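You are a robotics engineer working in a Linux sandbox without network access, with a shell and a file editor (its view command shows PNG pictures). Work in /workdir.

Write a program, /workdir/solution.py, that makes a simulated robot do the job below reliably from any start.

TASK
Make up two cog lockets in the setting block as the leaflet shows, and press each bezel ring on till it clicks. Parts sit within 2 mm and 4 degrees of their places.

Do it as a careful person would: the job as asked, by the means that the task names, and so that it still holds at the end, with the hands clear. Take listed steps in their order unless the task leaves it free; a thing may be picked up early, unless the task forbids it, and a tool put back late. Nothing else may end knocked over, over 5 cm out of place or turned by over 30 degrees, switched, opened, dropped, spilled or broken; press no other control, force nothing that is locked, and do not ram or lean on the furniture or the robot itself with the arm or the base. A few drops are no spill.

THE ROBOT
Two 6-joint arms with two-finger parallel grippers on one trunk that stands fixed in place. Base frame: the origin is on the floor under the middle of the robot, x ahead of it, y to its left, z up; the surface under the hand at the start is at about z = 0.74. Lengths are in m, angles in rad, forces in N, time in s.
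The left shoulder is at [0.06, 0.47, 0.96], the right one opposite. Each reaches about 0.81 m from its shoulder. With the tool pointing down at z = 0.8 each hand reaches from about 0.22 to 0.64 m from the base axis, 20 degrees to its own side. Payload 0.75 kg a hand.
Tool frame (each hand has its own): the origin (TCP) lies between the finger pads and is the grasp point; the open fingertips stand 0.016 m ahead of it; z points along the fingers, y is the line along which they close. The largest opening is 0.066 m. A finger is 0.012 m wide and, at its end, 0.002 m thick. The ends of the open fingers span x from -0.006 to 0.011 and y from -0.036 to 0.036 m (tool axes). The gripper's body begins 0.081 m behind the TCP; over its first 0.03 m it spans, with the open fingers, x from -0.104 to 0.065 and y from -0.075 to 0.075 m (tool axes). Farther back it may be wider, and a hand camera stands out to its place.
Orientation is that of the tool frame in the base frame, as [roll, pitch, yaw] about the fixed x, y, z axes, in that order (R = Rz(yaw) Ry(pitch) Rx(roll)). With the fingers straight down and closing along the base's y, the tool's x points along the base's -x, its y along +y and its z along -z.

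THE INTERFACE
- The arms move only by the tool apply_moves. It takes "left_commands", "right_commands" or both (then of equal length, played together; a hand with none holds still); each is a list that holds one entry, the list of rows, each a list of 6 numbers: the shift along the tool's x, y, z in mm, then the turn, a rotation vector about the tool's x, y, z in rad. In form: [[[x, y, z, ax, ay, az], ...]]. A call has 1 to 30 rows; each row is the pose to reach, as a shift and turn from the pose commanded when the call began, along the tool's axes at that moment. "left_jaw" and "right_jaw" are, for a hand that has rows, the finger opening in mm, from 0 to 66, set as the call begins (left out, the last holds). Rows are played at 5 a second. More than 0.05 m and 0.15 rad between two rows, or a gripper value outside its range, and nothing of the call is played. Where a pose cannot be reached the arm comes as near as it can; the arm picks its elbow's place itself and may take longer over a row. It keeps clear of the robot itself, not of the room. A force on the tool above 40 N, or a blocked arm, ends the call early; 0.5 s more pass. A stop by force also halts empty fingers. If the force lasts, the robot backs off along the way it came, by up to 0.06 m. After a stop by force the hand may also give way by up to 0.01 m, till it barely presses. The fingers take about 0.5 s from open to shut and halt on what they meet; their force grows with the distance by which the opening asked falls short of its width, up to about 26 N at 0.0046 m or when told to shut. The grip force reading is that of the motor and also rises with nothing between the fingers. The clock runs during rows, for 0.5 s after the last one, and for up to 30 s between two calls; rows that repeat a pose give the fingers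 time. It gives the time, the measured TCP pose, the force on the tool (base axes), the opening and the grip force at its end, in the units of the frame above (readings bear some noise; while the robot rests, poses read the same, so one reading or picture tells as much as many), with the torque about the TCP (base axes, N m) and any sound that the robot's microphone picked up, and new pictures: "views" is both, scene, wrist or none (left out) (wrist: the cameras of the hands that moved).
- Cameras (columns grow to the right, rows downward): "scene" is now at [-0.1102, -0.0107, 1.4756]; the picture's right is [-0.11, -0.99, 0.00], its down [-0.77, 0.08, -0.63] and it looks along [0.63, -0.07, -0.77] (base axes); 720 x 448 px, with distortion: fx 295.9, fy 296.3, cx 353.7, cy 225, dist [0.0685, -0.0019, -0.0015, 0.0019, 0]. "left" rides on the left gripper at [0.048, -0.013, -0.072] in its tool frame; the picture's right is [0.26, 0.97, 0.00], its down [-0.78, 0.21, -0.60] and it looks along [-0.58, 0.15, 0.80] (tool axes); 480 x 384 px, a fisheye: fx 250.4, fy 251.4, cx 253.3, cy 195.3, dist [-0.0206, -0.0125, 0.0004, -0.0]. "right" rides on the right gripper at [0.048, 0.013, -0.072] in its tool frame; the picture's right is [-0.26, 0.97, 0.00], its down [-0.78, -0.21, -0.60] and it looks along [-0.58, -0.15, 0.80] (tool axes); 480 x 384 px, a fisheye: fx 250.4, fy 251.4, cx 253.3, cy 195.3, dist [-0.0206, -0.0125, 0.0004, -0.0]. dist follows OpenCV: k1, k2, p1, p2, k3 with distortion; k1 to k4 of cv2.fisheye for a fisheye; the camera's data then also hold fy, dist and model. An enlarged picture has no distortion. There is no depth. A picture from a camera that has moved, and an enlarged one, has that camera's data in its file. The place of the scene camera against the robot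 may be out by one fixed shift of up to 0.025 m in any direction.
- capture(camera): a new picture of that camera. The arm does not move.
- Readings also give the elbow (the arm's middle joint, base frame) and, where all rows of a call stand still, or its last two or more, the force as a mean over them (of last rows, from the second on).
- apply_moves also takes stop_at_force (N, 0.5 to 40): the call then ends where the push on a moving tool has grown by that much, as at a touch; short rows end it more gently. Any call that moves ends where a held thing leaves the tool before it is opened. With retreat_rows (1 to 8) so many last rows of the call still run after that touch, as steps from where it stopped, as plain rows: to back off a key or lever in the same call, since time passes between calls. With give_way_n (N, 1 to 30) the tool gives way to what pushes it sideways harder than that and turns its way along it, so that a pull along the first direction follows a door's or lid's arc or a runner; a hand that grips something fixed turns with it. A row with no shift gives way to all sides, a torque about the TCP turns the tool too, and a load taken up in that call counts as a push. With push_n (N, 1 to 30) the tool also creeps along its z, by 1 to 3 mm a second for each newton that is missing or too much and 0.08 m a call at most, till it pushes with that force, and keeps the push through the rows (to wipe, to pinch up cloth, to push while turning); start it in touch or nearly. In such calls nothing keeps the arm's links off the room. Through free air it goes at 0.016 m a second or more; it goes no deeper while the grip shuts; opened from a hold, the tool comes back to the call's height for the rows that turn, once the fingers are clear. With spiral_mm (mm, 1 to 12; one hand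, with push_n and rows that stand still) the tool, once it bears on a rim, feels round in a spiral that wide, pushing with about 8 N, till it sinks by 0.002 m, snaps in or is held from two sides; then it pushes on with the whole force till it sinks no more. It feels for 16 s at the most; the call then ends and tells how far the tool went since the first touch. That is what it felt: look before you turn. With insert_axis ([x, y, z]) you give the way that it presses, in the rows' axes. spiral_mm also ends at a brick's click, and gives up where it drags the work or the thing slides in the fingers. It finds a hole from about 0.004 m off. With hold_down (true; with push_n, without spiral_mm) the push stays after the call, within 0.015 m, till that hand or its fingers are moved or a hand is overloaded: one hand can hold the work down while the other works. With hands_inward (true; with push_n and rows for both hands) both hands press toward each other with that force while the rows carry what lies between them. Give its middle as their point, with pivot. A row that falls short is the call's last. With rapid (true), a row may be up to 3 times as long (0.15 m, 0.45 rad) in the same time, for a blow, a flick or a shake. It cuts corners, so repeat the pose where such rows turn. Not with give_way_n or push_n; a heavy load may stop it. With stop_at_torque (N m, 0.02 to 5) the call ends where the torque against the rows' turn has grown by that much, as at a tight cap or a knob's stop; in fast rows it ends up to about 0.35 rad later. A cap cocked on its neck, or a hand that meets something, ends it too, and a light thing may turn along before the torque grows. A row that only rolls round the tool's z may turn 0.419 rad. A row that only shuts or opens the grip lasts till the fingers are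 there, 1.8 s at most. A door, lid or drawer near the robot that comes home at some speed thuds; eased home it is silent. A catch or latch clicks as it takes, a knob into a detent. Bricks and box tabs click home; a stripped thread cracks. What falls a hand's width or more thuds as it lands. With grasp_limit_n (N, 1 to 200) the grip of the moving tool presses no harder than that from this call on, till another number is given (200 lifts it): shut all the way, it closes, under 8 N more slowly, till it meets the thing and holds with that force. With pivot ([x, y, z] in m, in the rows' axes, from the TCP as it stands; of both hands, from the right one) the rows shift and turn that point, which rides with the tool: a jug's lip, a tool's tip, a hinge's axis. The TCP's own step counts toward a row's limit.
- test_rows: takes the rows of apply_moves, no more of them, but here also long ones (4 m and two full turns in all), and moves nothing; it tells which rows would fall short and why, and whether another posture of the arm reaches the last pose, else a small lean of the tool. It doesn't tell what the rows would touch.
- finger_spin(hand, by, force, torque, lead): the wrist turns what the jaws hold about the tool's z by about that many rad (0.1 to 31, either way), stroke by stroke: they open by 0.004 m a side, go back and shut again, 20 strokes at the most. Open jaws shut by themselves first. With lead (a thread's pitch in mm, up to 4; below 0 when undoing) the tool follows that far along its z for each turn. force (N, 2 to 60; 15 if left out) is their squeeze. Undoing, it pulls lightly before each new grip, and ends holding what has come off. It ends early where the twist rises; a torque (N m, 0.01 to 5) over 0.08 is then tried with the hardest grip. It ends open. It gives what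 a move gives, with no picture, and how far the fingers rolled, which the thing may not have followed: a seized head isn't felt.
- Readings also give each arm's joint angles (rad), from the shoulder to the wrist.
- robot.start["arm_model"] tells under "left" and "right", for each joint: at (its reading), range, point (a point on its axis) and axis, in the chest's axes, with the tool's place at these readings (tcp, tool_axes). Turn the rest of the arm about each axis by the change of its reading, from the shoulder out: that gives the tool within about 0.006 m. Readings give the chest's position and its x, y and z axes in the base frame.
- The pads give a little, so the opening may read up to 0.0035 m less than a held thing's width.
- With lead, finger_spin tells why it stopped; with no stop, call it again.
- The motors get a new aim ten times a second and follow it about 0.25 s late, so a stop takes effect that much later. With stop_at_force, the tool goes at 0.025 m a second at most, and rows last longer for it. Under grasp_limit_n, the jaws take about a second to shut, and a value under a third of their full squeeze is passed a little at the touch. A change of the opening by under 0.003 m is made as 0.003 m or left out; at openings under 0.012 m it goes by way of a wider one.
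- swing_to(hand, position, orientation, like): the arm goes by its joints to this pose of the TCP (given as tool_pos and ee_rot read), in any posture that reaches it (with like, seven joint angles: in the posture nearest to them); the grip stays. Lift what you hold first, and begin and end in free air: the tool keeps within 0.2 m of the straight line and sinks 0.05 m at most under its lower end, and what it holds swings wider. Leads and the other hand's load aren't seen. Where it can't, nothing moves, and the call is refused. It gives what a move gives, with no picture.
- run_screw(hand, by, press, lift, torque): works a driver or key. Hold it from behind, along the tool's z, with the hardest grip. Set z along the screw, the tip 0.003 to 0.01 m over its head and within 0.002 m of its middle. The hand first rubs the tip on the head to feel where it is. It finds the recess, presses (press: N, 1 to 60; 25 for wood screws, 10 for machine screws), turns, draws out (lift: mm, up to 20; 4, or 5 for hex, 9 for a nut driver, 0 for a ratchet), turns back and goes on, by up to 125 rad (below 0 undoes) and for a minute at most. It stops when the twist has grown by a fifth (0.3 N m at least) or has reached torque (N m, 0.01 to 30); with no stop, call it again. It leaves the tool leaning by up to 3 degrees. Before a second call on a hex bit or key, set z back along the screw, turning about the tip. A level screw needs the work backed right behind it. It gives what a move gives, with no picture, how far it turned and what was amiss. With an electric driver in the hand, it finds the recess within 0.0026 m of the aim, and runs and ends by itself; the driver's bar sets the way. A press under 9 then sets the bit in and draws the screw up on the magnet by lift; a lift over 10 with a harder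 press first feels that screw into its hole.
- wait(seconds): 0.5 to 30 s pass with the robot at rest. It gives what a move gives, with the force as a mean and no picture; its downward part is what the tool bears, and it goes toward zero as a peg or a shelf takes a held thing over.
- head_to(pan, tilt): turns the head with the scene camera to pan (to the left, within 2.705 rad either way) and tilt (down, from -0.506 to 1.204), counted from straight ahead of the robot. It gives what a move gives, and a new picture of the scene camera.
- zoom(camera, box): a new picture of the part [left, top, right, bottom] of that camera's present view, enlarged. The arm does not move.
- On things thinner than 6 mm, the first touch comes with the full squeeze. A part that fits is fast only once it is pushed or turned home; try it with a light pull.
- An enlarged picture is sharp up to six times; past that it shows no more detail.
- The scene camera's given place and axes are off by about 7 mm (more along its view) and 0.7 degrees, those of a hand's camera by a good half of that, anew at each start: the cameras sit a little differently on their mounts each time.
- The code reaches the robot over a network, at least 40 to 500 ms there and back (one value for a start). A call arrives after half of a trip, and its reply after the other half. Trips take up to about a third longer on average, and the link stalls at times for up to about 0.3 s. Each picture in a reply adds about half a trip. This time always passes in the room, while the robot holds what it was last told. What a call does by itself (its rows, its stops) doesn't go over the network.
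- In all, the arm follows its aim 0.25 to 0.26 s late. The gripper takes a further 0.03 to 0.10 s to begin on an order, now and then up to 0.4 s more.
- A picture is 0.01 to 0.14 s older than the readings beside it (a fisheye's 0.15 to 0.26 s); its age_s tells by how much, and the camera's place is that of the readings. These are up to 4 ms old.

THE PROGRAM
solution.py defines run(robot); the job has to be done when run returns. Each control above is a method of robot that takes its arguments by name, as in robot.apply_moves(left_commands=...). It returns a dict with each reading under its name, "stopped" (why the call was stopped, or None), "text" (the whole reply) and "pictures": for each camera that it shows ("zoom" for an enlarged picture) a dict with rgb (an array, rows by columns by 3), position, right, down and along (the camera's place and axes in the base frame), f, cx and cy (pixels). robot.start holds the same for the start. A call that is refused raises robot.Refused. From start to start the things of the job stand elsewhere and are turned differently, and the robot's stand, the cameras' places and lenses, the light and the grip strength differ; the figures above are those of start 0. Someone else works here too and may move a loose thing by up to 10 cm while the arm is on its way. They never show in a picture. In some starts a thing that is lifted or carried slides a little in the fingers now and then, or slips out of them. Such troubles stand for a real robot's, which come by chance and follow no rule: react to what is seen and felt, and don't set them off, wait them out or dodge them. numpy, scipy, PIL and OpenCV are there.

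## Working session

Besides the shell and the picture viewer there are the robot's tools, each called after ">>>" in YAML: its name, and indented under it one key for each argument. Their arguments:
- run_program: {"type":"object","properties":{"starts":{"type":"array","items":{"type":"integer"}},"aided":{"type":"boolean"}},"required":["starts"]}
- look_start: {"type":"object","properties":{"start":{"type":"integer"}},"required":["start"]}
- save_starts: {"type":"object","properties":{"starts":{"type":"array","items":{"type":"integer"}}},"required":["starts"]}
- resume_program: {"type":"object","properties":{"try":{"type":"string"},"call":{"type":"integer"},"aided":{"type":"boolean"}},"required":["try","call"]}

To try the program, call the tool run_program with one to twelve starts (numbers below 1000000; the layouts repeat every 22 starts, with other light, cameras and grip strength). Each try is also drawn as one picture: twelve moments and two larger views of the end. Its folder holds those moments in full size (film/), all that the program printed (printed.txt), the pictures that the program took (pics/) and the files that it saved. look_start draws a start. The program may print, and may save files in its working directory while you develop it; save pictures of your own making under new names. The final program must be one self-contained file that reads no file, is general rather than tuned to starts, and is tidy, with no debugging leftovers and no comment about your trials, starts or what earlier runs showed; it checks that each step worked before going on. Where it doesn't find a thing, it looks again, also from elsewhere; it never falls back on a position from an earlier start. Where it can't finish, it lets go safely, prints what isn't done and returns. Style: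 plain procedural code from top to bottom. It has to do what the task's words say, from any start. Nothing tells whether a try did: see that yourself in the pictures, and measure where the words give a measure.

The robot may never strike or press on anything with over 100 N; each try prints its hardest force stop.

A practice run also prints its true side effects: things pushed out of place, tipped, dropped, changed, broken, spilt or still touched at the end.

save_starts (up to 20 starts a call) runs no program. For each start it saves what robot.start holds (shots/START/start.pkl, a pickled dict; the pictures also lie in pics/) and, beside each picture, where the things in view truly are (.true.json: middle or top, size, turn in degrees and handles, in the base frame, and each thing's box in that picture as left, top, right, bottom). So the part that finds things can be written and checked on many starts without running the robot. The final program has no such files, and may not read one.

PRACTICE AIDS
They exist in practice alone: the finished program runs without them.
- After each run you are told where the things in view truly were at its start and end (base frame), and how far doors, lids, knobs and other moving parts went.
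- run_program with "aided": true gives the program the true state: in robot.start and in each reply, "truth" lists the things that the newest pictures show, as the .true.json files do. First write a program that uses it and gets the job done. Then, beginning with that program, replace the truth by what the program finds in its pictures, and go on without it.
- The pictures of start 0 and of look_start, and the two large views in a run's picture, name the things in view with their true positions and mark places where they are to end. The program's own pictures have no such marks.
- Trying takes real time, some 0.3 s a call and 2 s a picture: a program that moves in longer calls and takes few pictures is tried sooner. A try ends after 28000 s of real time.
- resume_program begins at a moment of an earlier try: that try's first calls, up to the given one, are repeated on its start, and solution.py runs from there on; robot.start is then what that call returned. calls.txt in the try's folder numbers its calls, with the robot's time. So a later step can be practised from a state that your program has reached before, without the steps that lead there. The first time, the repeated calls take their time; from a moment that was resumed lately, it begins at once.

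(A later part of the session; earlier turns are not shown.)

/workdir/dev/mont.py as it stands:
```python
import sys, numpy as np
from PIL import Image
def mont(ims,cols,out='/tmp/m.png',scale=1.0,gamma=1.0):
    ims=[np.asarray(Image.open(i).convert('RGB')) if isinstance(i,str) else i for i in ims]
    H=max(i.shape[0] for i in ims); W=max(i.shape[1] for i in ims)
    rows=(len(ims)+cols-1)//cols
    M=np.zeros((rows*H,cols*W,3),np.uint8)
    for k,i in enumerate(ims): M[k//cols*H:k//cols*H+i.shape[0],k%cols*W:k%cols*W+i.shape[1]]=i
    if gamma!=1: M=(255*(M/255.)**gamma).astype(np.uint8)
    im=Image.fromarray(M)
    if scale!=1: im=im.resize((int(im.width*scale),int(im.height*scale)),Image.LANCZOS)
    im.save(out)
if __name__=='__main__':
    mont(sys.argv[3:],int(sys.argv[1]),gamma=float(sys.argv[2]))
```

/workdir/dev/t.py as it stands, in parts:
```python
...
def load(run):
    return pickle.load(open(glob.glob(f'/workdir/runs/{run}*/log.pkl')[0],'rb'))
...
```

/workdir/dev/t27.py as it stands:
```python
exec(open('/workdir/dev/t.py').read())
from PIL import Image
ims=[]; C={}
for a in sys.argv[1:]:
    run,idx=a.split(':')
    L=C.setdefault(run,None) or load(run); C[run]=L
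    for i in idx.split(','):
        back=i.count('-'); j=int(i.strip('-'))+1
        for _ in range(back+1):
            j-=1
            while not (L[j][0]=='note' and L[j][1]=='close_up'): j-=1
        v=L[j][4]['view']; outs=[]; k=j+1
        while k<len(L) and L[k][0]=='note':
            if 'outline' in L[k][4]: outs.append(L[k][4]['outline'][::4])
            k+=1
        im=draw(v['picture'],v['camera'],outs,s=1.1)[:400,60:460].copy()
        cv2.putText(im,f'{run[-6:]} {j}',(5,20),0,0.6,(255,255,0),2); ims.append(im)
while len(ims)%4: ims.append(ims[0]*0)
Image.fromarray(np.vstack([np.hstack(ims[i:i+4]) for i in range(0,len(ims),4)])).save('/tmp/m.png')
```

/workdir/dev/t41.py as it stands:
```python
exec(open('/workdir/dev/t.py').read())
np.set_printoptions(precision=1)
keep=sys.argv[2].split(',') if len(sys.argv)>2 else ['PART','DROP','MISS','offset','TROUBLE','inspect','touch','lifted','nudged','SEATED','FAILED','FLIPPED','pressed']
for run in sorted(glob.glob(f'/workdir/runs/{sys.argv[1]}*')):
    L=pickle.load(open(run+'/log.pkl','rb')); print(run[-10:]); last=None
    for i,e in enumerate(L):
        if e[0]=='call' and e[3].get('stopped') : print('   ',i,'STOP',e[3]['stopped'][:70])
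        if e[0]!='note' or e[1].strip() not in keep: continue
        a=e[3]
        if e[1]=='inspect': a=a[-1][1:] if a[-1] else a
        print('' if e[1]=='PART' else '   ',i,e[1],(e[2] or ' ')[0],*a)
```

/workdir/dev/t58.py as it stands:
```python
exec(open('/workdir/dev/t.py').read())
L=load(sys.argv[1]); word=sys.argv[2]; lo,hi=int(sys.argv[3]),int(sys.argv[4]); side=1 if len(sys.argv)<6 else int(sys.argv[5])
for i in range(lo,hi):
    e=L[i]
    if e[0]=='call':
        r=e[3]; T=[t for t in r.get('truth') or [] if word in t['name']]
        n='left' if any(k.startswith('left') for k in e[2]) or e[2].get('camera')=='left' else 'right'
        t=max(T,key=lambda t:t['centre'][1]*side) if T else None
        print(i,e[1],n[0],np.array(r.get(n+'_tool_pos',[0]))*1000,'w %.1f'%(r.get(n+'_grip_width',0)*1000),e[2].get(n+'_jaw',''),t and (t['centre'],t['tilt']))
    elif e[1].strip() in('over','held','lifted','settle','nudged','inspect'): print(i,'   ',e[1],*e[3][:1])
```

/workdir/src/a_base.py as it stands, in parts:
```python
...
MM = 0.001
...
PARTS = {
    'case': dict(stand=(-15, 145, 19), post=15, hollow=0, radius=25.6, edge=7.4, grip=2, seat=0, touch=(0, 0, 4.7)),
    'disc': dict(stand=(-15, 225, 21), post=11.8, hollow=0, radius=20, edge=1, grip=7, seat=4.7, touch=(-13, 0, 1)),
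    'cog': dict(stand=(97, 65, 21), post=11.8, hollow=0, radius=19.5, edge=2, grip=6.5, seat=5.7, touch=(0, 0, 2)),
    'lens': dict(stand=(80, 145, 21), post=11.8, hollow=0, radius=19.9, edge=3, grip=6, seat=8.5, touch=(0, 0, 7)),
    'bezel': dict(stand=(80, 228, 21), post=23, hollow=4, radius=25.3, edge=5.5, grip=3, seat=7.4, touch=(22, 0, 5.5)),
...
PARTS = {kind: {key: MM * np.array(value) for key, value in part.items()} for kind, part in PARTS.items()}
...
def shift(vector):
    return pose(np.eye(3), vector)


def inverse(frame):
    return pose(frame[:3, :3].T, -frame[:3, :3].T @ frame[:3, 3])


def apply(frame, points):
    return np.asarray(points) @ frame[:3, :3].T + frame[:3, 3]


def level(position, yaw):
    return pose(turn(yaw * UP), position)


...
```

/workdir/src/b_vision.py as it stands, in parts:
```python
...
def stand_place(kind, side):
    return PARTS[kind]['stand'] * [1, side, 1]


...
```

>>> run_program:
  starts: [92,93,94,95,111]
  aided: true

```text
start 92: the program ran to its end; ended at 1968 s after 910 calls; force stops 0; side effects: none; picture: runs/035_start92/film.png
truly, at the start (base frame, m): locket case middle [0.471, 0.045, 0.765], turned -90.0 degrees; finished brass disc middle [0.467, 0.125, 0.761], turned -90.0 degrees; copper cog middle [0.579, -0.035, 0.762], turned -90.0 degrees; domed lens middle [0.562, 0.045, 0.765], turned -90.0 degrees; locket case middle [0.471, -0.245, 0.765], turned -90.0 degrees; finished brass disc middle [0.467, -0.325, 0.761], turned -90.0 degrees; copper cog middle [0.579, -0.165, 0.762], turned -90.0 degrees; domed lens middle [0.562, -0.245, 0.765], turned -90.0 degrees; bezel ring middle [0.562, 0.128, 0.764], turned -90.0 degrees; bezel ring middle [0.562, -0.328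, 0.764], turned -90.0 degrees; setting block middle [0.482, -0.1, 0.762], turned -90.0 degrees; blue job board middle [0.517, -0.1, 0.752], turned -90.0 degrees
truly, at the end (base frame, m): locket case middle [0.487, -0.056, 0.777], turned -90.0 degrees; finished brass disc middle [0.482, -0.056, 0.776], turned -105.0 degrees; copper cog middle [0.482, -0.056, 0.778], turned -90.0 degrees; domed lens middle [0.605, -0.006, 0.753], turned 128.0 degrees; locket case middle [0.486, -0.145, 0.777], turned -90.0 degrees; finished brass disc middle [0.481, -0.145, 0.776], turned -73.0 degrees; copper cog middle [0.481, -0.145, 0.778], turned -90.0 degrees; domed lens middle [0.481, -0.145, 0.783], turned -82.0 degrees; bezel ring middle [0.562, 0.128, 0.764], turned -90.0 degrees; bezel ring middle [0.481, -0.145, 0.781], turned -135.0 degrees; wax tin middle [0.462, -0.71, 0.748], turned -90.0 degrees; pendant box middle [0.372, -0.71, 0.749], turned -86.0 degrees; setting block middle [0.482, -0.1, 0.762], turned -90.0 degrees; blue job board middle [0.517, -0.1, 0.752], turned -90.0 degrees; teal mailer left inner wall middle [0.282, -0.736, 0.741], turned to -0.0 degrees (shut 90.0, open 0.0); teal mailer left lid wing middle [0.437, -0.814, 0.741], turned to 0.0 degrees (shut 90.0, open 0.0)
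truly, parts that move: teal mailer left inner wall turns from 90 (shut) to 0 (open) degrees: -0 at the start, -0 to -0 on the way, -0 at the end; teal mailer left wall top turns from 90 (shut) to 0 (open) degrees: -0 at the start, -0 to -0 on the way, -0 at the end; teal mailer left lid wing turns from 90 (shut) to 0 (open) degrees: 0 at the start, 0 to 0 on the way, 0 at the end
The right case: dropped for practice.
The left case: dropped for practice.
The left lens: the lens is not where it should be.
The left lens: dropped for practice.
The left lens: the left arm was stopped: out of reach.
The left lens: the left arm was stopped: out of reach.
The left lens: the left arm was stopped: out of reach.
The left lens: the left arm was stopped: out of reach.
The left lens: the left arm was stopped: out of reach.
The left lens: the left arm was stopped: out of reach.
The right bezel: dropped for practice.
The right locket is made up.
Not done: the left locket still needs its lens, bezel.

start 93: the program ran to its end; ended at 1280 s after 645 calls; force stops 0; side effects: none; picture: runs/035_start93/film.png
truly, at the start (base frame, m): locket case middle [0.471, 0.045, 0.765], turned -90.0 degrees; finished brass disc middle [0.467, 0.125, 0.761], turned -90.0 degrees; copper cog middle [0.579, -0.035, 0.762], turned -90.0 degrees; domed lens middle [0.562, 0.045, 0.765], turned -90.0 degrees; locket case middle [0.471, -0.245, 0.765], turned -90.0 degrees; finished brass disc middle [0.467, -0.325, 0.761], turned -90.0 degrees; copper cog middle [0.579, -0.165, 0.762], turned -90.0 degrees; domed lens middle [0.562, -0.245, 0.765], turned -90.0 degrees; bezel ring middle [0.562, 0.128, 0.764], turned -90.0 degrees; bezel ring middle [0.562, -0.328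, 0.764], turned -90.0 degrees; setting block middle [0.482, -0.1, 0.762], turned -90.0 degrees; blue job board middle [0.517, -0.1, 0.752], turned -90.0 degrees
truly, at the end (base frame, m): locket case middle [0.487, -0.055, 0.777], turned -90.0 degrees; finished brass disc middle [0.483, -0.055, 0.776], turned -127.0 degrees; copper cog middle [0.483, -0.055, 0.778], turned -90.0 degrees; domed lens middle [0.482, -0.056, 0.783], turned -101.0 degrees; locket case middle [0.487, -0.145, 0.777], turned -90.0 degrees; finished brass disc middle [0.482, -0.145, 0.776], turned -81.0 degrees; copper cog middle [0.483, -0.145, 0.778], turned -91.0 degrees; domed lens middle [0.482, -0.146, 0.783], turned -73.0 degrees; bezel ring middle [0.483, -0.055, 0.781], turned -107.0 degrees; bezel ring middle [0.483, -0.145, 0.781], turned -57.0 degrees; wax tin middle [0.462, -0.71, 0.748], turned -90.0 degrees; pendant box middle [0.372, -0.71, 0.749], turned -86.0 degrees; setting block middle [0.482, -0.1, 0.762], turned -90.0 degrees; blue job board middle [0.517, -0.1, 0.752], turned -90.0 degrees; teal mailer left lid wing middle [0.437, -0.814, 0.741], turned to 0.0 degrees (shut 90.0, open 0.0); locket leaflet middle [0.813, -0.164, 0.873], turned -88.0 degrees
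truly, parts that move: teal mailer left inner wall turns from 90 (shut) to 0 (open) degrees: -0 at the start, -0 to -0 on the way, -0 at the end; teal mailer left wall top turns from 90 (shut) to 0 (open) degrees: -0 at the start, -0 to -0 on the way, -0 at the end; teal mailer left lid wing turns from 90 (shut) to 0 (open) degrees: 0 at the start, 0 to 0 on the way, 0 at the end
The right case: the right arm was stopped: stopped in row 4 (right hand): the held thing left the tool; the commanded pose is now the measured one.
The left case: dropped for practice.
The right disc: dropped for practice.
The left disc: dropped for practice.
The right bezel: the right arm was stopped: stopped in row 7 (right hand): the held thing left the tool; the commanded pose is now the measured one.
The right locket is made up.
The left locket is made up.

start 94: the program ran to its end; ended at 1116 s after 543 calls; force stops 0; side effects: none; picture: runs/035_start94/film.png
truly, at the start (base frame, m): locket case middle [0.471, 0.095, 0.765], turned -90.0 degrees; finished brass disc middle [0.467, 0.175, 0.761], turned -90.0 degrees; copper cog middle [0.579, 0.015, 0.762], turned -90.0 degrees; domed lens middle [0.562, 0.095, 0.765], turned -90.0 degrees; locket case middle [0.471, -0.195, 0.765], turned -90.0 degrees; finished brass disc middle [0.467, -0.275, 0.761], turned -90.0 degrees; copper cog middle [0.579, -0.115, 0.762], turned -90.0 degrees; bezel ring middle [0.562, 0.178, 0.764], turned -90.0 degrees; bezel ring middle [0.562, -0.278, 0.764], turned -90.0 degrees; setting block middle [0.482, -0.05, 0.762], turned -90.0 degrees; blue job board middle [0.517, -0.05, 0.752], turned -90.0 degrees
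truly, at the end (base frame, m): locket case middle [0.487, -0.005, 0.777], turned -90.0 degrees; finished brass disc middle [0.491, 0.067, 0.749], turned 89.0 degrees; copper cog middle [0.579, 0.015, 0.762], turned -90.0 degrees; domed lens middle [0.562, 0.095, 0.765], turned -90.0 degrees; locket case middle [0.486, -0.096, 0.777], turned -91.0 degrees; finished brass disc middle [0.482, -0.095, 0.776], turned -74.0 degrees; copper cog middle [0.481, -0.096, 0.778], turned -91.0 degrees; domed lens middle [0.482, -0.096, 0.783], turned -77.0 degrees; bezel ring middle [0.562, 0.178, 0.764], turned -90.0 degrees; bezel ring middle [0.482, -0.095, 0.781], turned -71.0 degrees; wax tin middle [0.462, -0.66, 0.748], turned -90.0 degrees; pendant box middle [0.372, -0.66, 0.749], turned -86.0 degrees; teal mailer left inner wall middle [0.282, -0.686, 0.741], turned to -0.0 degrees (shut 90.0, open 0.0); teal mailer left lid wing middle [0.437, -0.764, 0.741], turned to 0.0 degrees (shut 90.0, open 0.0); teal mailer left back ear middle [0.359, -0.753, 0.741], turned to 0.0 degrees (shut 90.0, open 0.0); setting block middle [0.482, -0.05, 0.762], turned -90.0 degrees
truly, parts that move: teal mailer left inner wall turns from 90 (shut) to 0 (open) degrees: -0 at the start, -0 to -0 on the way, -0 at the end; teal mailer left wall top turns from 90 (shut) to 0 (open) degrees: -0 at the start, -0 to -0 on the way, -0 at the end; teal mailer left lid wing turns from 90 (shut) to 0 (open) degrees: 0 at the start, 0 to 0 on the way, 0 at the end; teal mailer left back ear turns from 90 (shut) to 0 (open) degrees: 0 at the start, 0 to 0 on the way, 0 at the end
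The right case: dropped for practice.
The left disc: dropped for practice.
The left disc: the disc lies where it cannot be gripped.
The left disc: the disc lies where it cannot be gripped.
The left disc: the disc lies where it cannot be gripped.
The left disc: the disc lies where it cannot be gripped.
The left disc: the disc lies where it cannot be gripped.
The left disc: the disc lies where it cannot be gripped.
The left disc: the disc lies where it cannot be gripped.
The right cog: dropped for practice.
The right locket is made up.
Not done: the left locket still needs its disc, cog, lens, bezel.

start 95: the program ran to its end; ended at 1221 s after 539 calls; force stops 0; side effects: none; picture: runs/035_start95/film.png
truly, at the start (base frame, m): locket case middle [0.471, 0.045, 0.765], turned -90.0 degrees; finished brass disc middle [0.467, 0.125, 0.761], turned -90.0 degrees; copper cog middle [0.579, -0.035, 0.762], turned -90.0 degrees; domed lens middle [0.562, 0.045, 0.765], turned -90.0 degrees; locket case middle [0.471, -0.245, 0.765], turned -90.0 degrees; finished brass disc middle [0.467, -0.325, 0.761], turned -90.0 degrees; copper cog middle [0.579, -0.165, 0.762], turned -90.0 degrees; domed lens middle [0.562, -0.245, 0.765], turned -90.0 degrees; bezel ring middle [0.562, 0.128, 0.764], turned -90.0 degrees; bezel ring middle [0.562, -0.328, 0.764], turned -90.0 degrees; setting block middle [0.482, -0.1, 0.762], turned -90.0 degrees; blue job board middle [0.517, -0.1, 0.752], turned -90.0 degrees
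truly, at the end (base frame, m): locket case middle [0.486, -0.055, 0.777], turned -90.0 degrees; finished brass disc middle [0.481, -0.055, 0.776], turned -101.0 degrees; copper cog middle [0.482, -0.055, 0.778], turned -90.0 degrees; domed lens middle [0.481, -0.056, 0.783], turned -101.0 degrees; locket case middle [0.486, -0.145, 0.777], turned -90.0 degrees; finished brass disc middle [0.499, -0.21, 0.749], turned -70.0 degrees; copper cog middle [0.579, -0.165, 0.762], turned -90.0 degrees; domed lens middle [0.562, -0.245, 0.765], turned -90.0 degrees; bezel ring middle [0.481, -0.055, 0.781], turned -106.0 degrees; bezel ring middle [0.562, -0.328, 0.764], turned -90.0 degrees; wax tin middle [0.462, -0.71, 0.748], turned -90.0 degrees; setting block middle [0.482, -0.1, 0.762], turned -90.0 degrees; pendant box middle [0.372, -0.71, 0.749], turned -86.0 degrees; blue job board middle [0.517, -0.1, 0.752], turned -90.0 degrees; teal mailer left inner wall middle [0.282, -0.736, 0.741], turned to -0.0 degrees (shut 90.0, open 0.0); teal mailer left lid wing middle [0.437, -0.814, 0.741], turned to 0.0 degrees (shut 90.0, open 0.0)
truly, parts that move: teal mailer left inner wall turns from 90 (shut) to 0 (open) degrees: -0 at the start, -0 to -0 on the way, -0 at the end; teal mailer left wall top turns from 90 (shut) to 0 (open) degrees: -0 at the start, -0 to -0 on the way, -0 at the end; teal mailer left lid wing turns from 90 (shut) to 0 (open) degrees: 0 at the start, 0 to 0 on the way, 0 at the end
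The right case: dropped for practice.
The right disc: dropped for practice.
The right disc: the disc lies where it cannot be gripped.
The right disc: the disc lies where it cannot be gripped.
The right disc: the disc lies where it cannot be gripped.
The right disc: the disc lies where it cannot be gripped.
The right disc: the disc lies where it cannot be gripped.
The right disc: the disc lies where it cannot be gripped.
The right disc: the disc lies where it cannot be gripped.
Not done: the right locket still needs its disc, cog, lens, bezel.
The left locket is made up.

start 111: the program ran to its end; ended at 1240 s after 675 calls; force stops 0; side effects: none; picture: runs/035_start111/film.png
truly, at the start (base frame, m): locket case middle [0.471, 0.045, 0.765], turned -90.0 degrees; finished brass disc middle [0.467, 0.125, 0.761], turned -90.0 degrees; copper cog middle [0.579, -0.035, 0.762], turned -90.0 degrees; domed lens middle [0.562, 0.045, 0.765], turned -90.0 degrees; locket case middle [0.471, -0.245, 0.765], turned -90.0 degrees; finished brass disc middle [0.467, -0.325, 0.761], turned -90.0 degrees; copper cog middle [0.579, -0.165, 0.762], turned -90.0 degrees; domed lens middle [0.562, -0.245, 0.765], turned -90.0 degrees; bezel ring middle [0.562, 0.128, 0.764], turned -90.0 degrees; bezel ring middle [0.562, -0.328, 0.764], turned -90.0 degrees; setting block middle [0.482, -0.1, 0.762], turned -90.0 degrees; blue job board middle [0.517, -0.1, 0.752], turned -90.0 degrees; locket leaflet middle [0.796, -0.109, 0.873], turned -87.0 degrees
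truly, at the end (base frame, m): locket case middle [0.486, -0.055, 0.777], turned -92.0 degrees; finished brass disc middle [0.527, 0.046, 0.749], turned -94.0 degrees; copper cog middle [0.579, -0.035, 0.762], turned -90.0 degrees; domed lens middle [0.562, 0.045, 0.765], turned -90.0 degrees; locket case middle [0.487, -0.146, 0.777], turned -90.0 degrees; finished brass disc middle [0.482, -0.146, 0.776], turned -71.0 degrees; copper cog middle [0.482, -0.145, 0.778], turned -90.0 degrees; domed lens middle [0.482, -0.145, 0.783], turned -76.0 degrees; bezel ring middle [0.562, 0.128, 0.764], turned -90.0 degrees; bezel ring middle [0.482, -0.146, 0.781], turned -72.0 degrees; wax tin middle [0.462, -0.71, 0.748], turned -90.0 degrees; pendant box middle [0.372, -0.71, 0.749], turned -86.0 degrees; setting block middle [0.482, -0.1, 0.762], turned -90.0 degrees; blue job board middle [0.517, -0.1, 0.752], turned -90.0 degrees; teal mailer left inner wall middle [0.282, -0.736, 0.741], turned to -0.0 degrees (shut 90.0, open 0.0); teal mailer left lid wing middle [0.437, -0.814, 0.741], turned to 0.0 degrees (shut 90.0, open 0.0)
truly, parts that move: teal mailer left inner wall turns from 90 (shut) to 0 (open) degrees: -0 at the start, -0 to -0 on the way, -0 at the end; teal mailer left wall top turns from 90 (shut) to 0 (open) degrees: -0 at the start, -0 to -0 on the way, -0 at the end; teal mailer left lid wing turns from 90 (shut) to 0 (open) degrees: 0 at the start, 0 to 0 on the way, 0 at the end
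The left disc: dropped for practice.
The left disc: there is no room for the fingers by the disc.
The left disc: the disc was not found.
The left disc: there is no room for the fingers by the disc.
The left disc: the disc lies where it cannot be gripped.
The left disc: the disc was not found.
The left disc: the disc was not found.
The left disc: the disc was not found.
The right cog: dropped for practice.
The right locket is made up.
Not done: the left locket still needs its disc, cog, lens, bezel.
```

```bash
cd /workdir; python3 dev/t41.py 035_start92 PART,DROP,TROUBLE,leads,find_part,SLID,slide,grip,lifted,FAILED,check,plan | awk '/PART   lens 1/{f=1} f' | cut -c1-170 | grep -v "plan . 0\.[1-5]" | sed -n 1,62p; python3 dev/t41.py 035_start111 PART,DROP,TROUBLE,leads,find_part,SLID,slide,grip,lifted,FAILED,check | awk '/PART   disc 1/{f=1} f' | cut -c1-170 | sed -n 1,58p
```

```text
 1262 PART   lens 1 911.4
    1263 plan l -0.71
    1264 plan l -0.71
    1296 find_part   lens 0.2 0.15 [ 80.7 151.8  18.7] 25
    1297 TROUBLE   the lens is not where it should be
    1355 leads   [  0.7 102.  153.   15.8] [ 0.4 72.  -9.   9. ] [  0.4  69.  -30.    9. ] [103.  153.   16.5]
    1384 find_part   lens 0.83 0.82 [101.4 152.   15.9] 21
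    1414 find_part   lens 0.62 0.82 [101.5 150.5  12.6] 18
    1415 grip l [101.  150.7  10.2] 2.8 ('lens', [103.0, 108.0, -14.5], 4, 22)
    1443   check l [-0.1  0.5  0.5] 0.82
    1448 lifted l [ 1.  -0.   3.2] -0.8 0.74 38.9 ('lens', [104.0, 108.0, -13.5], 4, 22)
    1452 DROP l lens 1 way 0.1 [ 97.8 133.8  61.3]
    1453 TROUBLE   dropped for practice
    1509 leads   [  0.5 123.   93.    9. ] [  0.4 -51.   36.   21.2] [  0.4  72.  -12.    9. ] [123.   94.    9.5]
    1539 find_part   lens 0.32 0.56 [-0.  43.5 32.1] 0
    1540 plan r 1.84
    1570 find_part   lens 1.0 1.0 [122.  94.   9.] 0
    1571 plan   2.6
    1572 plan   2.3
    1573 plan   2.3
    1574 plan   2.3
    1575 plan   2.3
    1576 plan   2.3
    1577 plan   2.3
    1578 plan l 1.79
    1579 plan l 3.17
    1589 TROUBLE   the left arm was stopped: out of reach
    1647 leads   [  0.6 123.   93.    9. ] [ 0.4 78.  -3.   9. ] [  0.4 -51.   39.   21.2] [123.   94.    9.5]
    1648 plan r 1.81
    1678 find_part   lens 1.0 1.0 [122.1  94.1   9.1] 0
    1679 plan   2.6
    1680 plan   2.3
    1681 plan   2.3
    1682 plan   2.3
    1683 plan   2.3
    1684 plan   2.3
    1685 plan   2.3
    1686 plan l 1.85
    1687 plan l 3.24
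    1698 TROUBLE   the left arm was stopped: out of reach
    1755 leads   [  0.5 123.   93.    9. ] [  0.4  75.  -12.    9. ] [ 0.4 21.  81.  32.8] [123.   94.    9.5]
    1756 plan r 1.87
    1786 find_part   lens 1.0 1.0 [121.9  93.9   8.6] 0
    1787 plan   2.6
    1788 plan   2.3
    1789 plan   2.3
    1790 plan   2.3
    1791 plan   2.3
    1792 plan   2.3
    1793 plan   2.3
    1794 plan l 1.96
    1795 plan l 3.41
    1805 TROUBLE   the left arm was stopped: out of reach
    1864 leads   [  0.5 123.   93.    9. ] [ 0.4 78.  -6.   9. ] [  0.4 -51.   36.   21.2] [123.   94.    9.5]
    1865 plan r 2.08
    1893 find_part   lens 1.0 1.0 [122.   93.9   8.8] 0
    1894 plan   2.6
    1895 plan   2.3
    1896 plan   2.3
    1897 plan   2.3
    1898 plan   2.3
    1899 plan   2.3
 348 PART   disc 1 245.1
    380 find_part   disc 1.0 1.0 [-15.2 224.8  20.8] 0
    381 grip l [-16.1 225.3  13.8] 8.0 ('disc', [-15.0, 180.0, -10.5], 0, 0)
    391   check l [-4.3  0.8 -1.6] 0.97
    399   check l [ 0.6  0.7 -0.3] 1.0
    404 lifted l [ 1.8 -0.   7.4] -0.1 1.0 39.4 ('disc', [-14.0, 180.0, -9.5], 0, 0)
    408 DROP l disc 1 way 0.55 [ 17.2 122.6  74.7]
    409 TROUBLE   dropped for practice
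    466 leads   [  0.9  36.  126.    9. ] [ 0.4 75.  -6.   9. ] [  0.4 -51.   48.   21.9] [ 36.  126.    8.5]
    495 find_part   disc 1.0 1.0 [ 36.3 125.5   9.2] 0
    530   slide l [ 4.5 17.9  0. ] 10.8 [-7.7, 8.0, 9.3]
    532   slide l [ 4.6 17.   0. ] 10.5 [7.5, -9.3, 2.6]
    534   slide l [ 6.4 10.4  0. ] 9.9 [5.7, -9.0, 1.2]
    536   slide l [6.  6.2 0. ] 9.5 [2.6, -7.4, 1.1]
    538   slide l [3.6 3.6 0. ] 9.5 [4.4, -8.5, 2.4]
    540   slide l [1.4 1.6 0. ] 9.5 [3.4, -9.2, 3.4]
    543 SLID   [ 36.3 125.5   9.2] [ 41.  142.9  10.7] [ 45.  146.    8.5] ('disc', [45.0, 101.0, -22.5], -4, 0)
    570 find_part   disc 0.52 1.0 [ 45.  145.3   8.5] 2
    571 grip l [ 44.  145.7  10.2] -1.0 ('disc', [45.0, 101.0, -22.5], -4, 0)
    572 TROUBLE   there is no room for the fingers by the disc
    628 leads   [  0.8  45.  147.   17.3] [  0.5  75.  -15.    9. ] [  0.4  66.  294.    5.2] [ 45.  146.    8.5]
    655 find_part   disc 0.48 0.55 [ 44.6 146.   14.1] 16
    687 find_part   disc 0.3 0.3 [-2.  45.9 31.3] 0
    716 find_part   disc 0.32 0.07 [ 75.1 -16.1   9. ] 0
    747 find_part   disc 0.23 0.11 [-10.9 219.   18.6] 26
    776 find_part   disc 0.08 0.09 [ 67.2 298.1   5.2] 16
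    777 TROUBLE   the disc was not found
    833 leads   [  0.8  42.  141.   15.9] [  0.5  78.  -12.    9. ] [  0.4  75.  -27.    9. ] [ 45.  146.    8.5]
    862 find_part   disc 0.5 0.78 [ 44.4 145.7  11.8] 14
    890 find_part   disc 0.45 1.0 [ 44.6 145.4   8.3] 13
    891 grip l [ 43.5 145.4  10.2] -2.2 ('disc', [45.0, 101.0, -22.5], -4, 0)
    892 TROUBLE   there is no room for the fingers by the disc
    949 leads   [  0.7  42.  141.   15.9] [  0.4  78.  -12.    9. ] [  0.4  72.  -27.    9. ] [ 45.  146.    8.5]
    976 find_part   disc 0.52 0.7 [ 44.2 145.8  11.9] 15
    978 TROUBLE   the disc lies where it cannot be gripped
    1034 leads   [  0.8  45.  147.   17.3] [  0.4  81.  -15.    9. ] [  0.4  72.  -27.    9. ] [ 45.  146.    8.5]
    1061 find_part   disc 0.47 0.56 [ 44.5 146.1  14.1] 16
    1092 find_part   disc 0.3 0.32 [-2.5 45.7 31.2] 0
    1123 find_part   disc 0.18 0.1 [-10.1 219.6  18.9] 26
    1155 find_part   disc 0.37 0.17 [ 75.7 -15.    9. ] 0
    1182 find_part   disc 0.32 0.07 [ 72.5 -27.9   9. ] 0
    1183 TROUBLE   the disc was not found
    1238 leads   [  0.8  45.  147.   17.3] [  0.4  72.  -15.    9. ] [ 0.4 75.   0.   9. ] [ 45.  146.    8.5]
    1267 find_part   disc 0.47 0.62 [ 44.5 145.8  12.8] 14
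    1299 find_part   disc 0.18 0.28 [-1.9 45.6 31.2] 0
    1328 find_part   disc 0.22 0.07 [ -9.2 220.3  18.8] 25
    1358 find_part   disc 0.35 0.11 [ 70.8 -14.1   9.1] 0
    1385 find_part   disc 0.38 0.08 [74.2 -0.9  9. ] 0
    1386 TROUBLE   the disc was not found
    1443 leads   [  0.7  45.  147.   17.3] [  0.4  72.  -18.    9. ] [ 0.4 72.  -3.   9. ] [ 45.  146.    8.5]
    1470 find_part   disc 0.47 0.55 [ 44.6 146.   14.2] 16
    1501 find_part   disc 0.28 0.26 [ 5.4 46.8 42.7] 0
    1532 find_part   disc 0.3 0.14 [-11.7 218.8  19.9] 29
    1564 find_part   disc 0.33 0.08 [ 75.  -30.8   9.2] 0
    1591 find_part   disc 0.25 0.08 [72.  -1.6  9. ] 0
    1592 TROUBLE   the disc was not found
    1594 FAILED   disc 1 ('disc', [45.0, 101.0, -22.5], -4, 0)
 1596 PART   cog -1 931.0
```

```bash
cd /workdir; python3 dev/t58.py 035_start92 lens 1180 1300 1 | grep -v settle | cut -c1-120 | tail -32; python3 dev/t27.py 035_start92:1296,1570 035_start111:570,655,890 035_start111:391,399
```

```text
1215 apply_moves r [ 478.5 -154.6  801.1] w 39.2  ([0.585, 0.053, 0.76], 22)
1217 apply_moves r [ 478.  -154.1  800.4] w 39.2  ([0.585, 0.053, 0.76], 22)
1219 apply_moves r [ 478.1 -155.9  801.1] w 39.2  ([0.585, 0.053, 0.76], 22)
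1221 apply_moves r [ 477.3 -155.2  800.5] w 39.2  ([0.585, 0.053, 0.76], 22)
1223 apply_moves r [ 478.5 -154.7  801. ] w 39.2  ([0.585, 0.053, 0.76], 22)
1225 apply_moves r [ 478.4 -154.7  800.8] w 39.2  ([0.585, 0.053, 0.76], 22)
1227 apply_moves r [ 476.1 -156.4  797.8] w 39.2  ([0.585, 0.053, 0.76], 22)
1229 apply_moves r [ 479.6 -151.6  801.6] w 39.2  ([0.585, 0.053, 0.76], 22)
1231 apply_moves r [ 477.4 -155.2  800.8] w 39.2  ([0.585, 0.053, 0.76], 22)
1233 apply_moves r [ 477.6 -155.2  800.5] w 39.2  ([0.585, 0.053, 0.76], 22)
1235 apply_moves r [ 477.7 -154.9  800.3] w 39.2  ([0.585, 0.053, 0.76], 22)
1237 zoom r [0] w 0.0  ([0.585, 0.053, 0.76], 22)
1240     over [-0.93 -0.61 -0.34]
1241 apply_moves r [ 478.2 -155.2  800. ] w 39.2  ([0.585, 0.053, 0.76], 22)
1243 apply_moves r [ 478.8 -154.5  801.7] w 39.2  ([0.585, 0.053, 0.76], 22)
1245 zoom r [0] w 0.0  ([0.585, 0.053, 0.76], 22)
1248     over [0.08 0.11 1.2 ]
1249 apply_moves r [ 481.8 -152.9  809.6] w 66.0 66.0 ([0.585, 0.053, 0.76], 22)
1250 zoom r [0] w 0.0  ([0.585, 0.053, 0.76], 22)
1253     inspect lens
1256 zoom r [0] w 0.0  ([0.585, 0.053, 0.76], 22)
1266 apply_moves r [ 493.1 -144.   852. ] w 66.0  ([0.585, 0.053, 0.76], 22)
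1267 apply_moves r [ 470.2 -440.8  912.8] w 66.0  ([0.585, 0.053, 0.76], 22)
1268 apply_moves l [554.2  50.  825.8] w 51.0 49.8 ([0.585, 0.053, 0.76], 22)
1269 capture l [0] w 0.0  ([0.585, 0.053, 0.76], 22)
1271 apply_moves l [549.5  46.3 783.9] w 51.0  ([0.585, 0.053, 0.76], 22)
1273 apply_moves l [553.9  41.9 793.1] w 51.0  ([0.585, 0.053, 0.76], 22)
1275 apply_moves l [551.4  42.6 789.6] w 51.0  ([0.585, 0.053, 0.76], 22)
1277 capture l [0] w 0.0  ([0.585, 0.053, 0.76], 22)
1279 zoom l [0] w 0.0  ([0.585, 0.053, 0.76], 22)
1298 apply_moves l [554.3  40.9 803.2] w 66.0 66.0 ([0.585, 0.053, 0.76], 22)
1299 apply_moves r [ 469.  -442.   912.9] w 66.0  ([0.585, 0.053, 0.76], 22)
```

View /tmp/m.png

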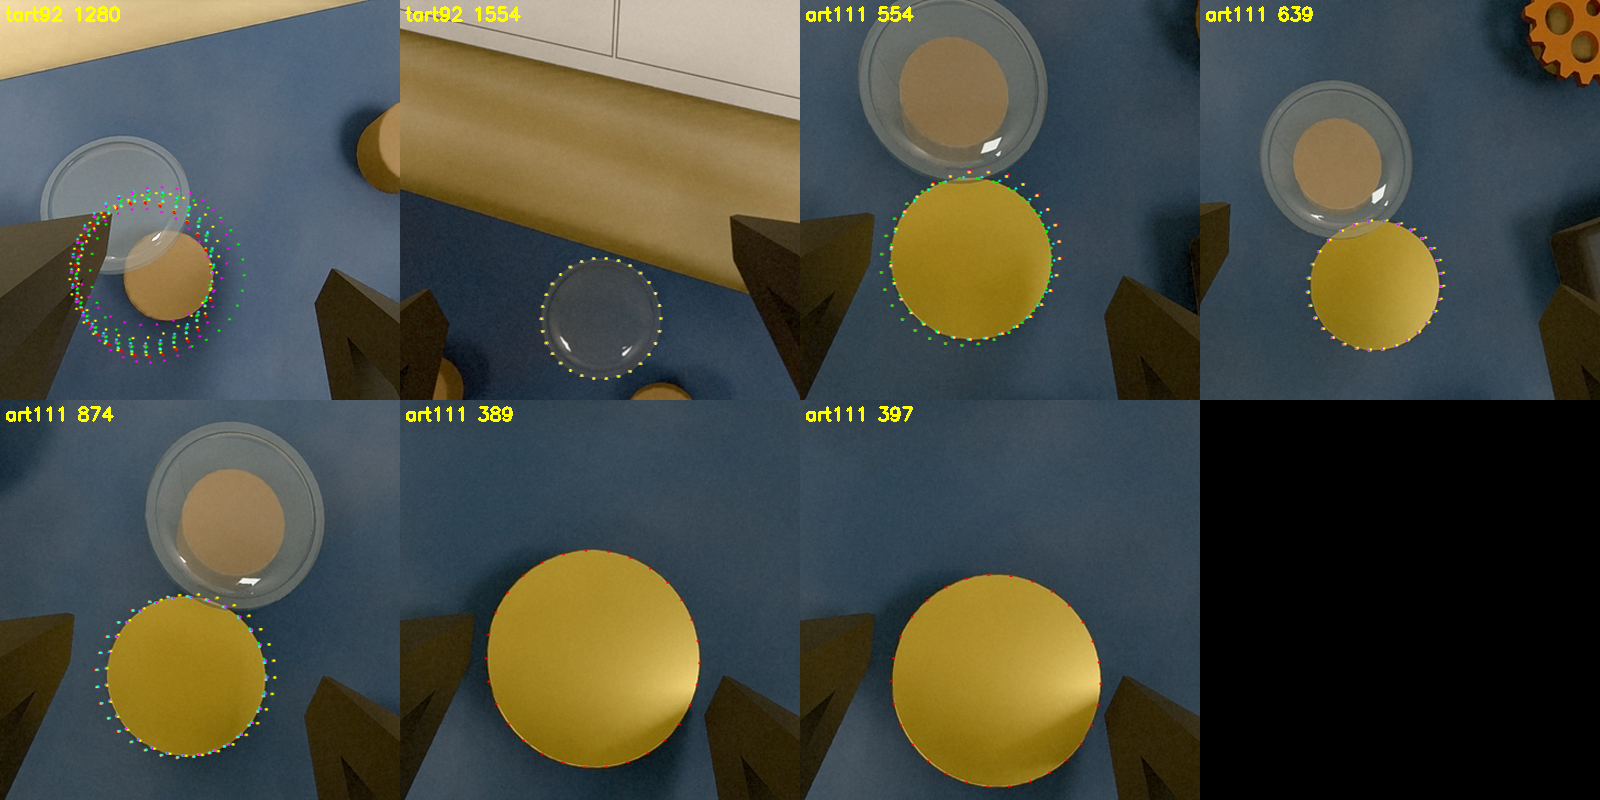

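```bash
cd /workdir && cat > dev/t74.py <<'E'
exec(open('/workdir/dev/t.py').read())
# unexpected moves of parts that still stand on their stands
for run in sorted(sum((glob.glob(f'/workdir/runs/{a}*') for a in sys.argv[1:]),[])):
    L=pickle.load(open(run+'/log.pkl','rb')); part=None; seen=set(); B=None; order=[]
    for i,e in enumerate(L):
        if e[0]=='note' and e[1]=='PART': part=tuple(e[3][:2]); order.append(part)
        if e[0]!='call' or not e[3].get('truth'): continue
        T=e[3]['truth']; b=[t for t in T if t['name']=='blue job board']
        if b: B=level(np.array([*b[0]['centre'][:2],0.74]),np.radians(b[0]['yaw']+90))@shift([-0.035,0,0])
        if B is None: continue
        for t in T:
            k=[k for k in PARTS if k in t['name']]
            if not k: continue
            p=apply(inverse(B),t['centre']); side=1 if p[1]>0 else -1; key=(k[0],side)
            if key in order or key in seen or (k[0],-side) in order and abs(p[1])<0.04: continue
            d=np.hypot(*(p-stand_place(*key))[:2]-[0.0044*(k[0]=='case'),0])
            if d>0.004:
                seen.add(key); print(run[-11:],i,key,'during',part,p/MM,t['tilt'])
                for j in range(max(0,i-7),i+1):
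                    f=L[j]
                    if f[0]=='call': print('     ',j,f[1],[kk for kk in f[2] if 'comm' in kk or 'jaw' in kk],apply(inverse(B),f[3].get('left_tool_pos',[0,0,0]))/MM,apply(inverse(B),f[3].get('right_tool_pos',[0,0,0]))/MM)
                    else: print('     ',j,f[1],*f[3][:2])
E
python3 dev/t74.py 035 034 031 029 | cut -c1-170
```

```text
035_start92 538 ('lens', 1) during ('case', 1) [103. 153.  20.] 22
      531   locate 0.97 [ 35.95 132.48   8.61]
      532   check [-0.02  0.76 -0.15] 0.97
      533 apply_moves ['left_commands', 'left_jaw'] [ 30.  140.4  24.2] [ -20.7 -341.4  176.2]
      534 zoom [] [-482.  100. -740.] [-482.  100. -740.]
      535 close_up
      536   locate 0.97 [ 36.23 132.66   8.61]
      537 lifted [ 1.12 -0.12 -1.24] 6.7
      538 apply_moves ['left_commands'] [ 35.2 135.2  74.8] [ -20.7 -341.4  176.2]
```

```bash
cd /workdir && cat > dev/t75.py <<'E'
exec(open('/workdir/dev/t.py').read())
import os
for run in sorted(glob.glob('/workdir/runs/0[2-9]*')):
    if int(run.split('/')[-1][:3])<int(sys.argv[1]) or not os.path.exists(run+'/log.pkl'): continue
    if 'left the tool' not in open(run+'/printed.txt').read(): continue
    L=pickle.load(open(run+'/log.pkl','rb')); part=None; last=None; bite=None; n=0; t0=0
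    for i,e in enumerate(L):
        if e[0]=='note' and e[1]=='PART': part=e[3][:2]
        if e[0]=='note' and e[1]=='grip': bite=e[3][1]
        if e[0]=='note' and e[1]=='lifted': n+=1; t0=[f[3]['time_s'] for f in L[:i] if f[0]=='call' and 'time_s' in f[3]][-1]
        if e[0]=='note' and e[1] in('lifted','look','over','grip'): last=(i,e[1])
        if e[0]=='call' and e[3].get('stopped') and 'left the tool' in e[3]['stopped']:
            h='left' if 'left_commands' in e[2] else 'right'
            later=[f[3][-1] for f in L[i:i+80] if f[0]=='note' and f[1]=='inspect'][:1]
            print(run[-11:],i,part,'lift no',n,'bite',bite,last,e[3]['stopped'][11:30],e[3][h+'_tool_pos'],round(e[3]['time_s']-t0,1),later,flush=True)
E
python3 dev/t75.py 20
```

```text
030_start73 988 ('bezel', -1) lift no 9 bite 8.5 (986, 'lifted') row 2 (right hand): [0.5542, -0.293, 0.8186] 3.1 [('bezel', [91.0, -180.0, -10.7], -4, 26)]
031_start76 161 ('case', -1) lift no 2 bite -0.8 (160, 'lifted') row 4 (right hand): [0.4871, -0.2154, 0.7961] 3.0 [('case', [15.6, -70.4, -21.7], 5, 0)]
034_start89 484 ('disc', 1) lift no 5 bite 3.7 (483, 'lifted') row 4 (left hand):  [0.5012, 0.1276, 0.7858] 2.9 [('disc', [0.0, 157.0, -15.5], -8, 19)]
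034_start90 717 ('disc', -1) lift no 4 bite 2.2 (716, 'lifted') row 3 (right hand): [0.3903, -0.2505, 0.7809] 1.9 [('disc', [-82.0, -123.0, -24.5], 1, 19)]
034_start90 836 ('disc', -1) lift no 5 bite 2.2 (835, 'lifted') row 3 (right hand): [0.392, -0.251, 0.7809] 2.0 [('disc', [-83.0, -126.0, -24.5], -1, 19)]
034_start91 256 ('case', 1) lift no 3 bite 9.4 (255, 'lifted') row 4 (right hand): [0.4585, 0.0548, 0.822] 3.9 [('case', [-11.4, 106.2, -11.7], -2, 0)]
034_start91 1277 ('bezel', -1) lift no 13 bite 8.5 (1275, 'lifted') row 7 (right hand): [0.5011, -0.1934, 0.8224] 5.0 [('bezel', [42.0, -84.0, -21.7], 11, 0)]
035_start93 68 ('case', -1) lift no 1 bite 9.4 (67, 'lifted') row 4 (right hand): [0.4679, -0.235, 0.8186] 3.5 [('case', [-7.4, -94.0, -11.7], 0, 0)]
035_start93 1546 ('bezel', -1) lift no 11 bite 8.5 (1544, 'lifted') row 7 (right hand): [0.4892, -0.172, 0.819] 5.0 [('bezel', [54.0, -100.0, -15.7], 4, 15)]
```

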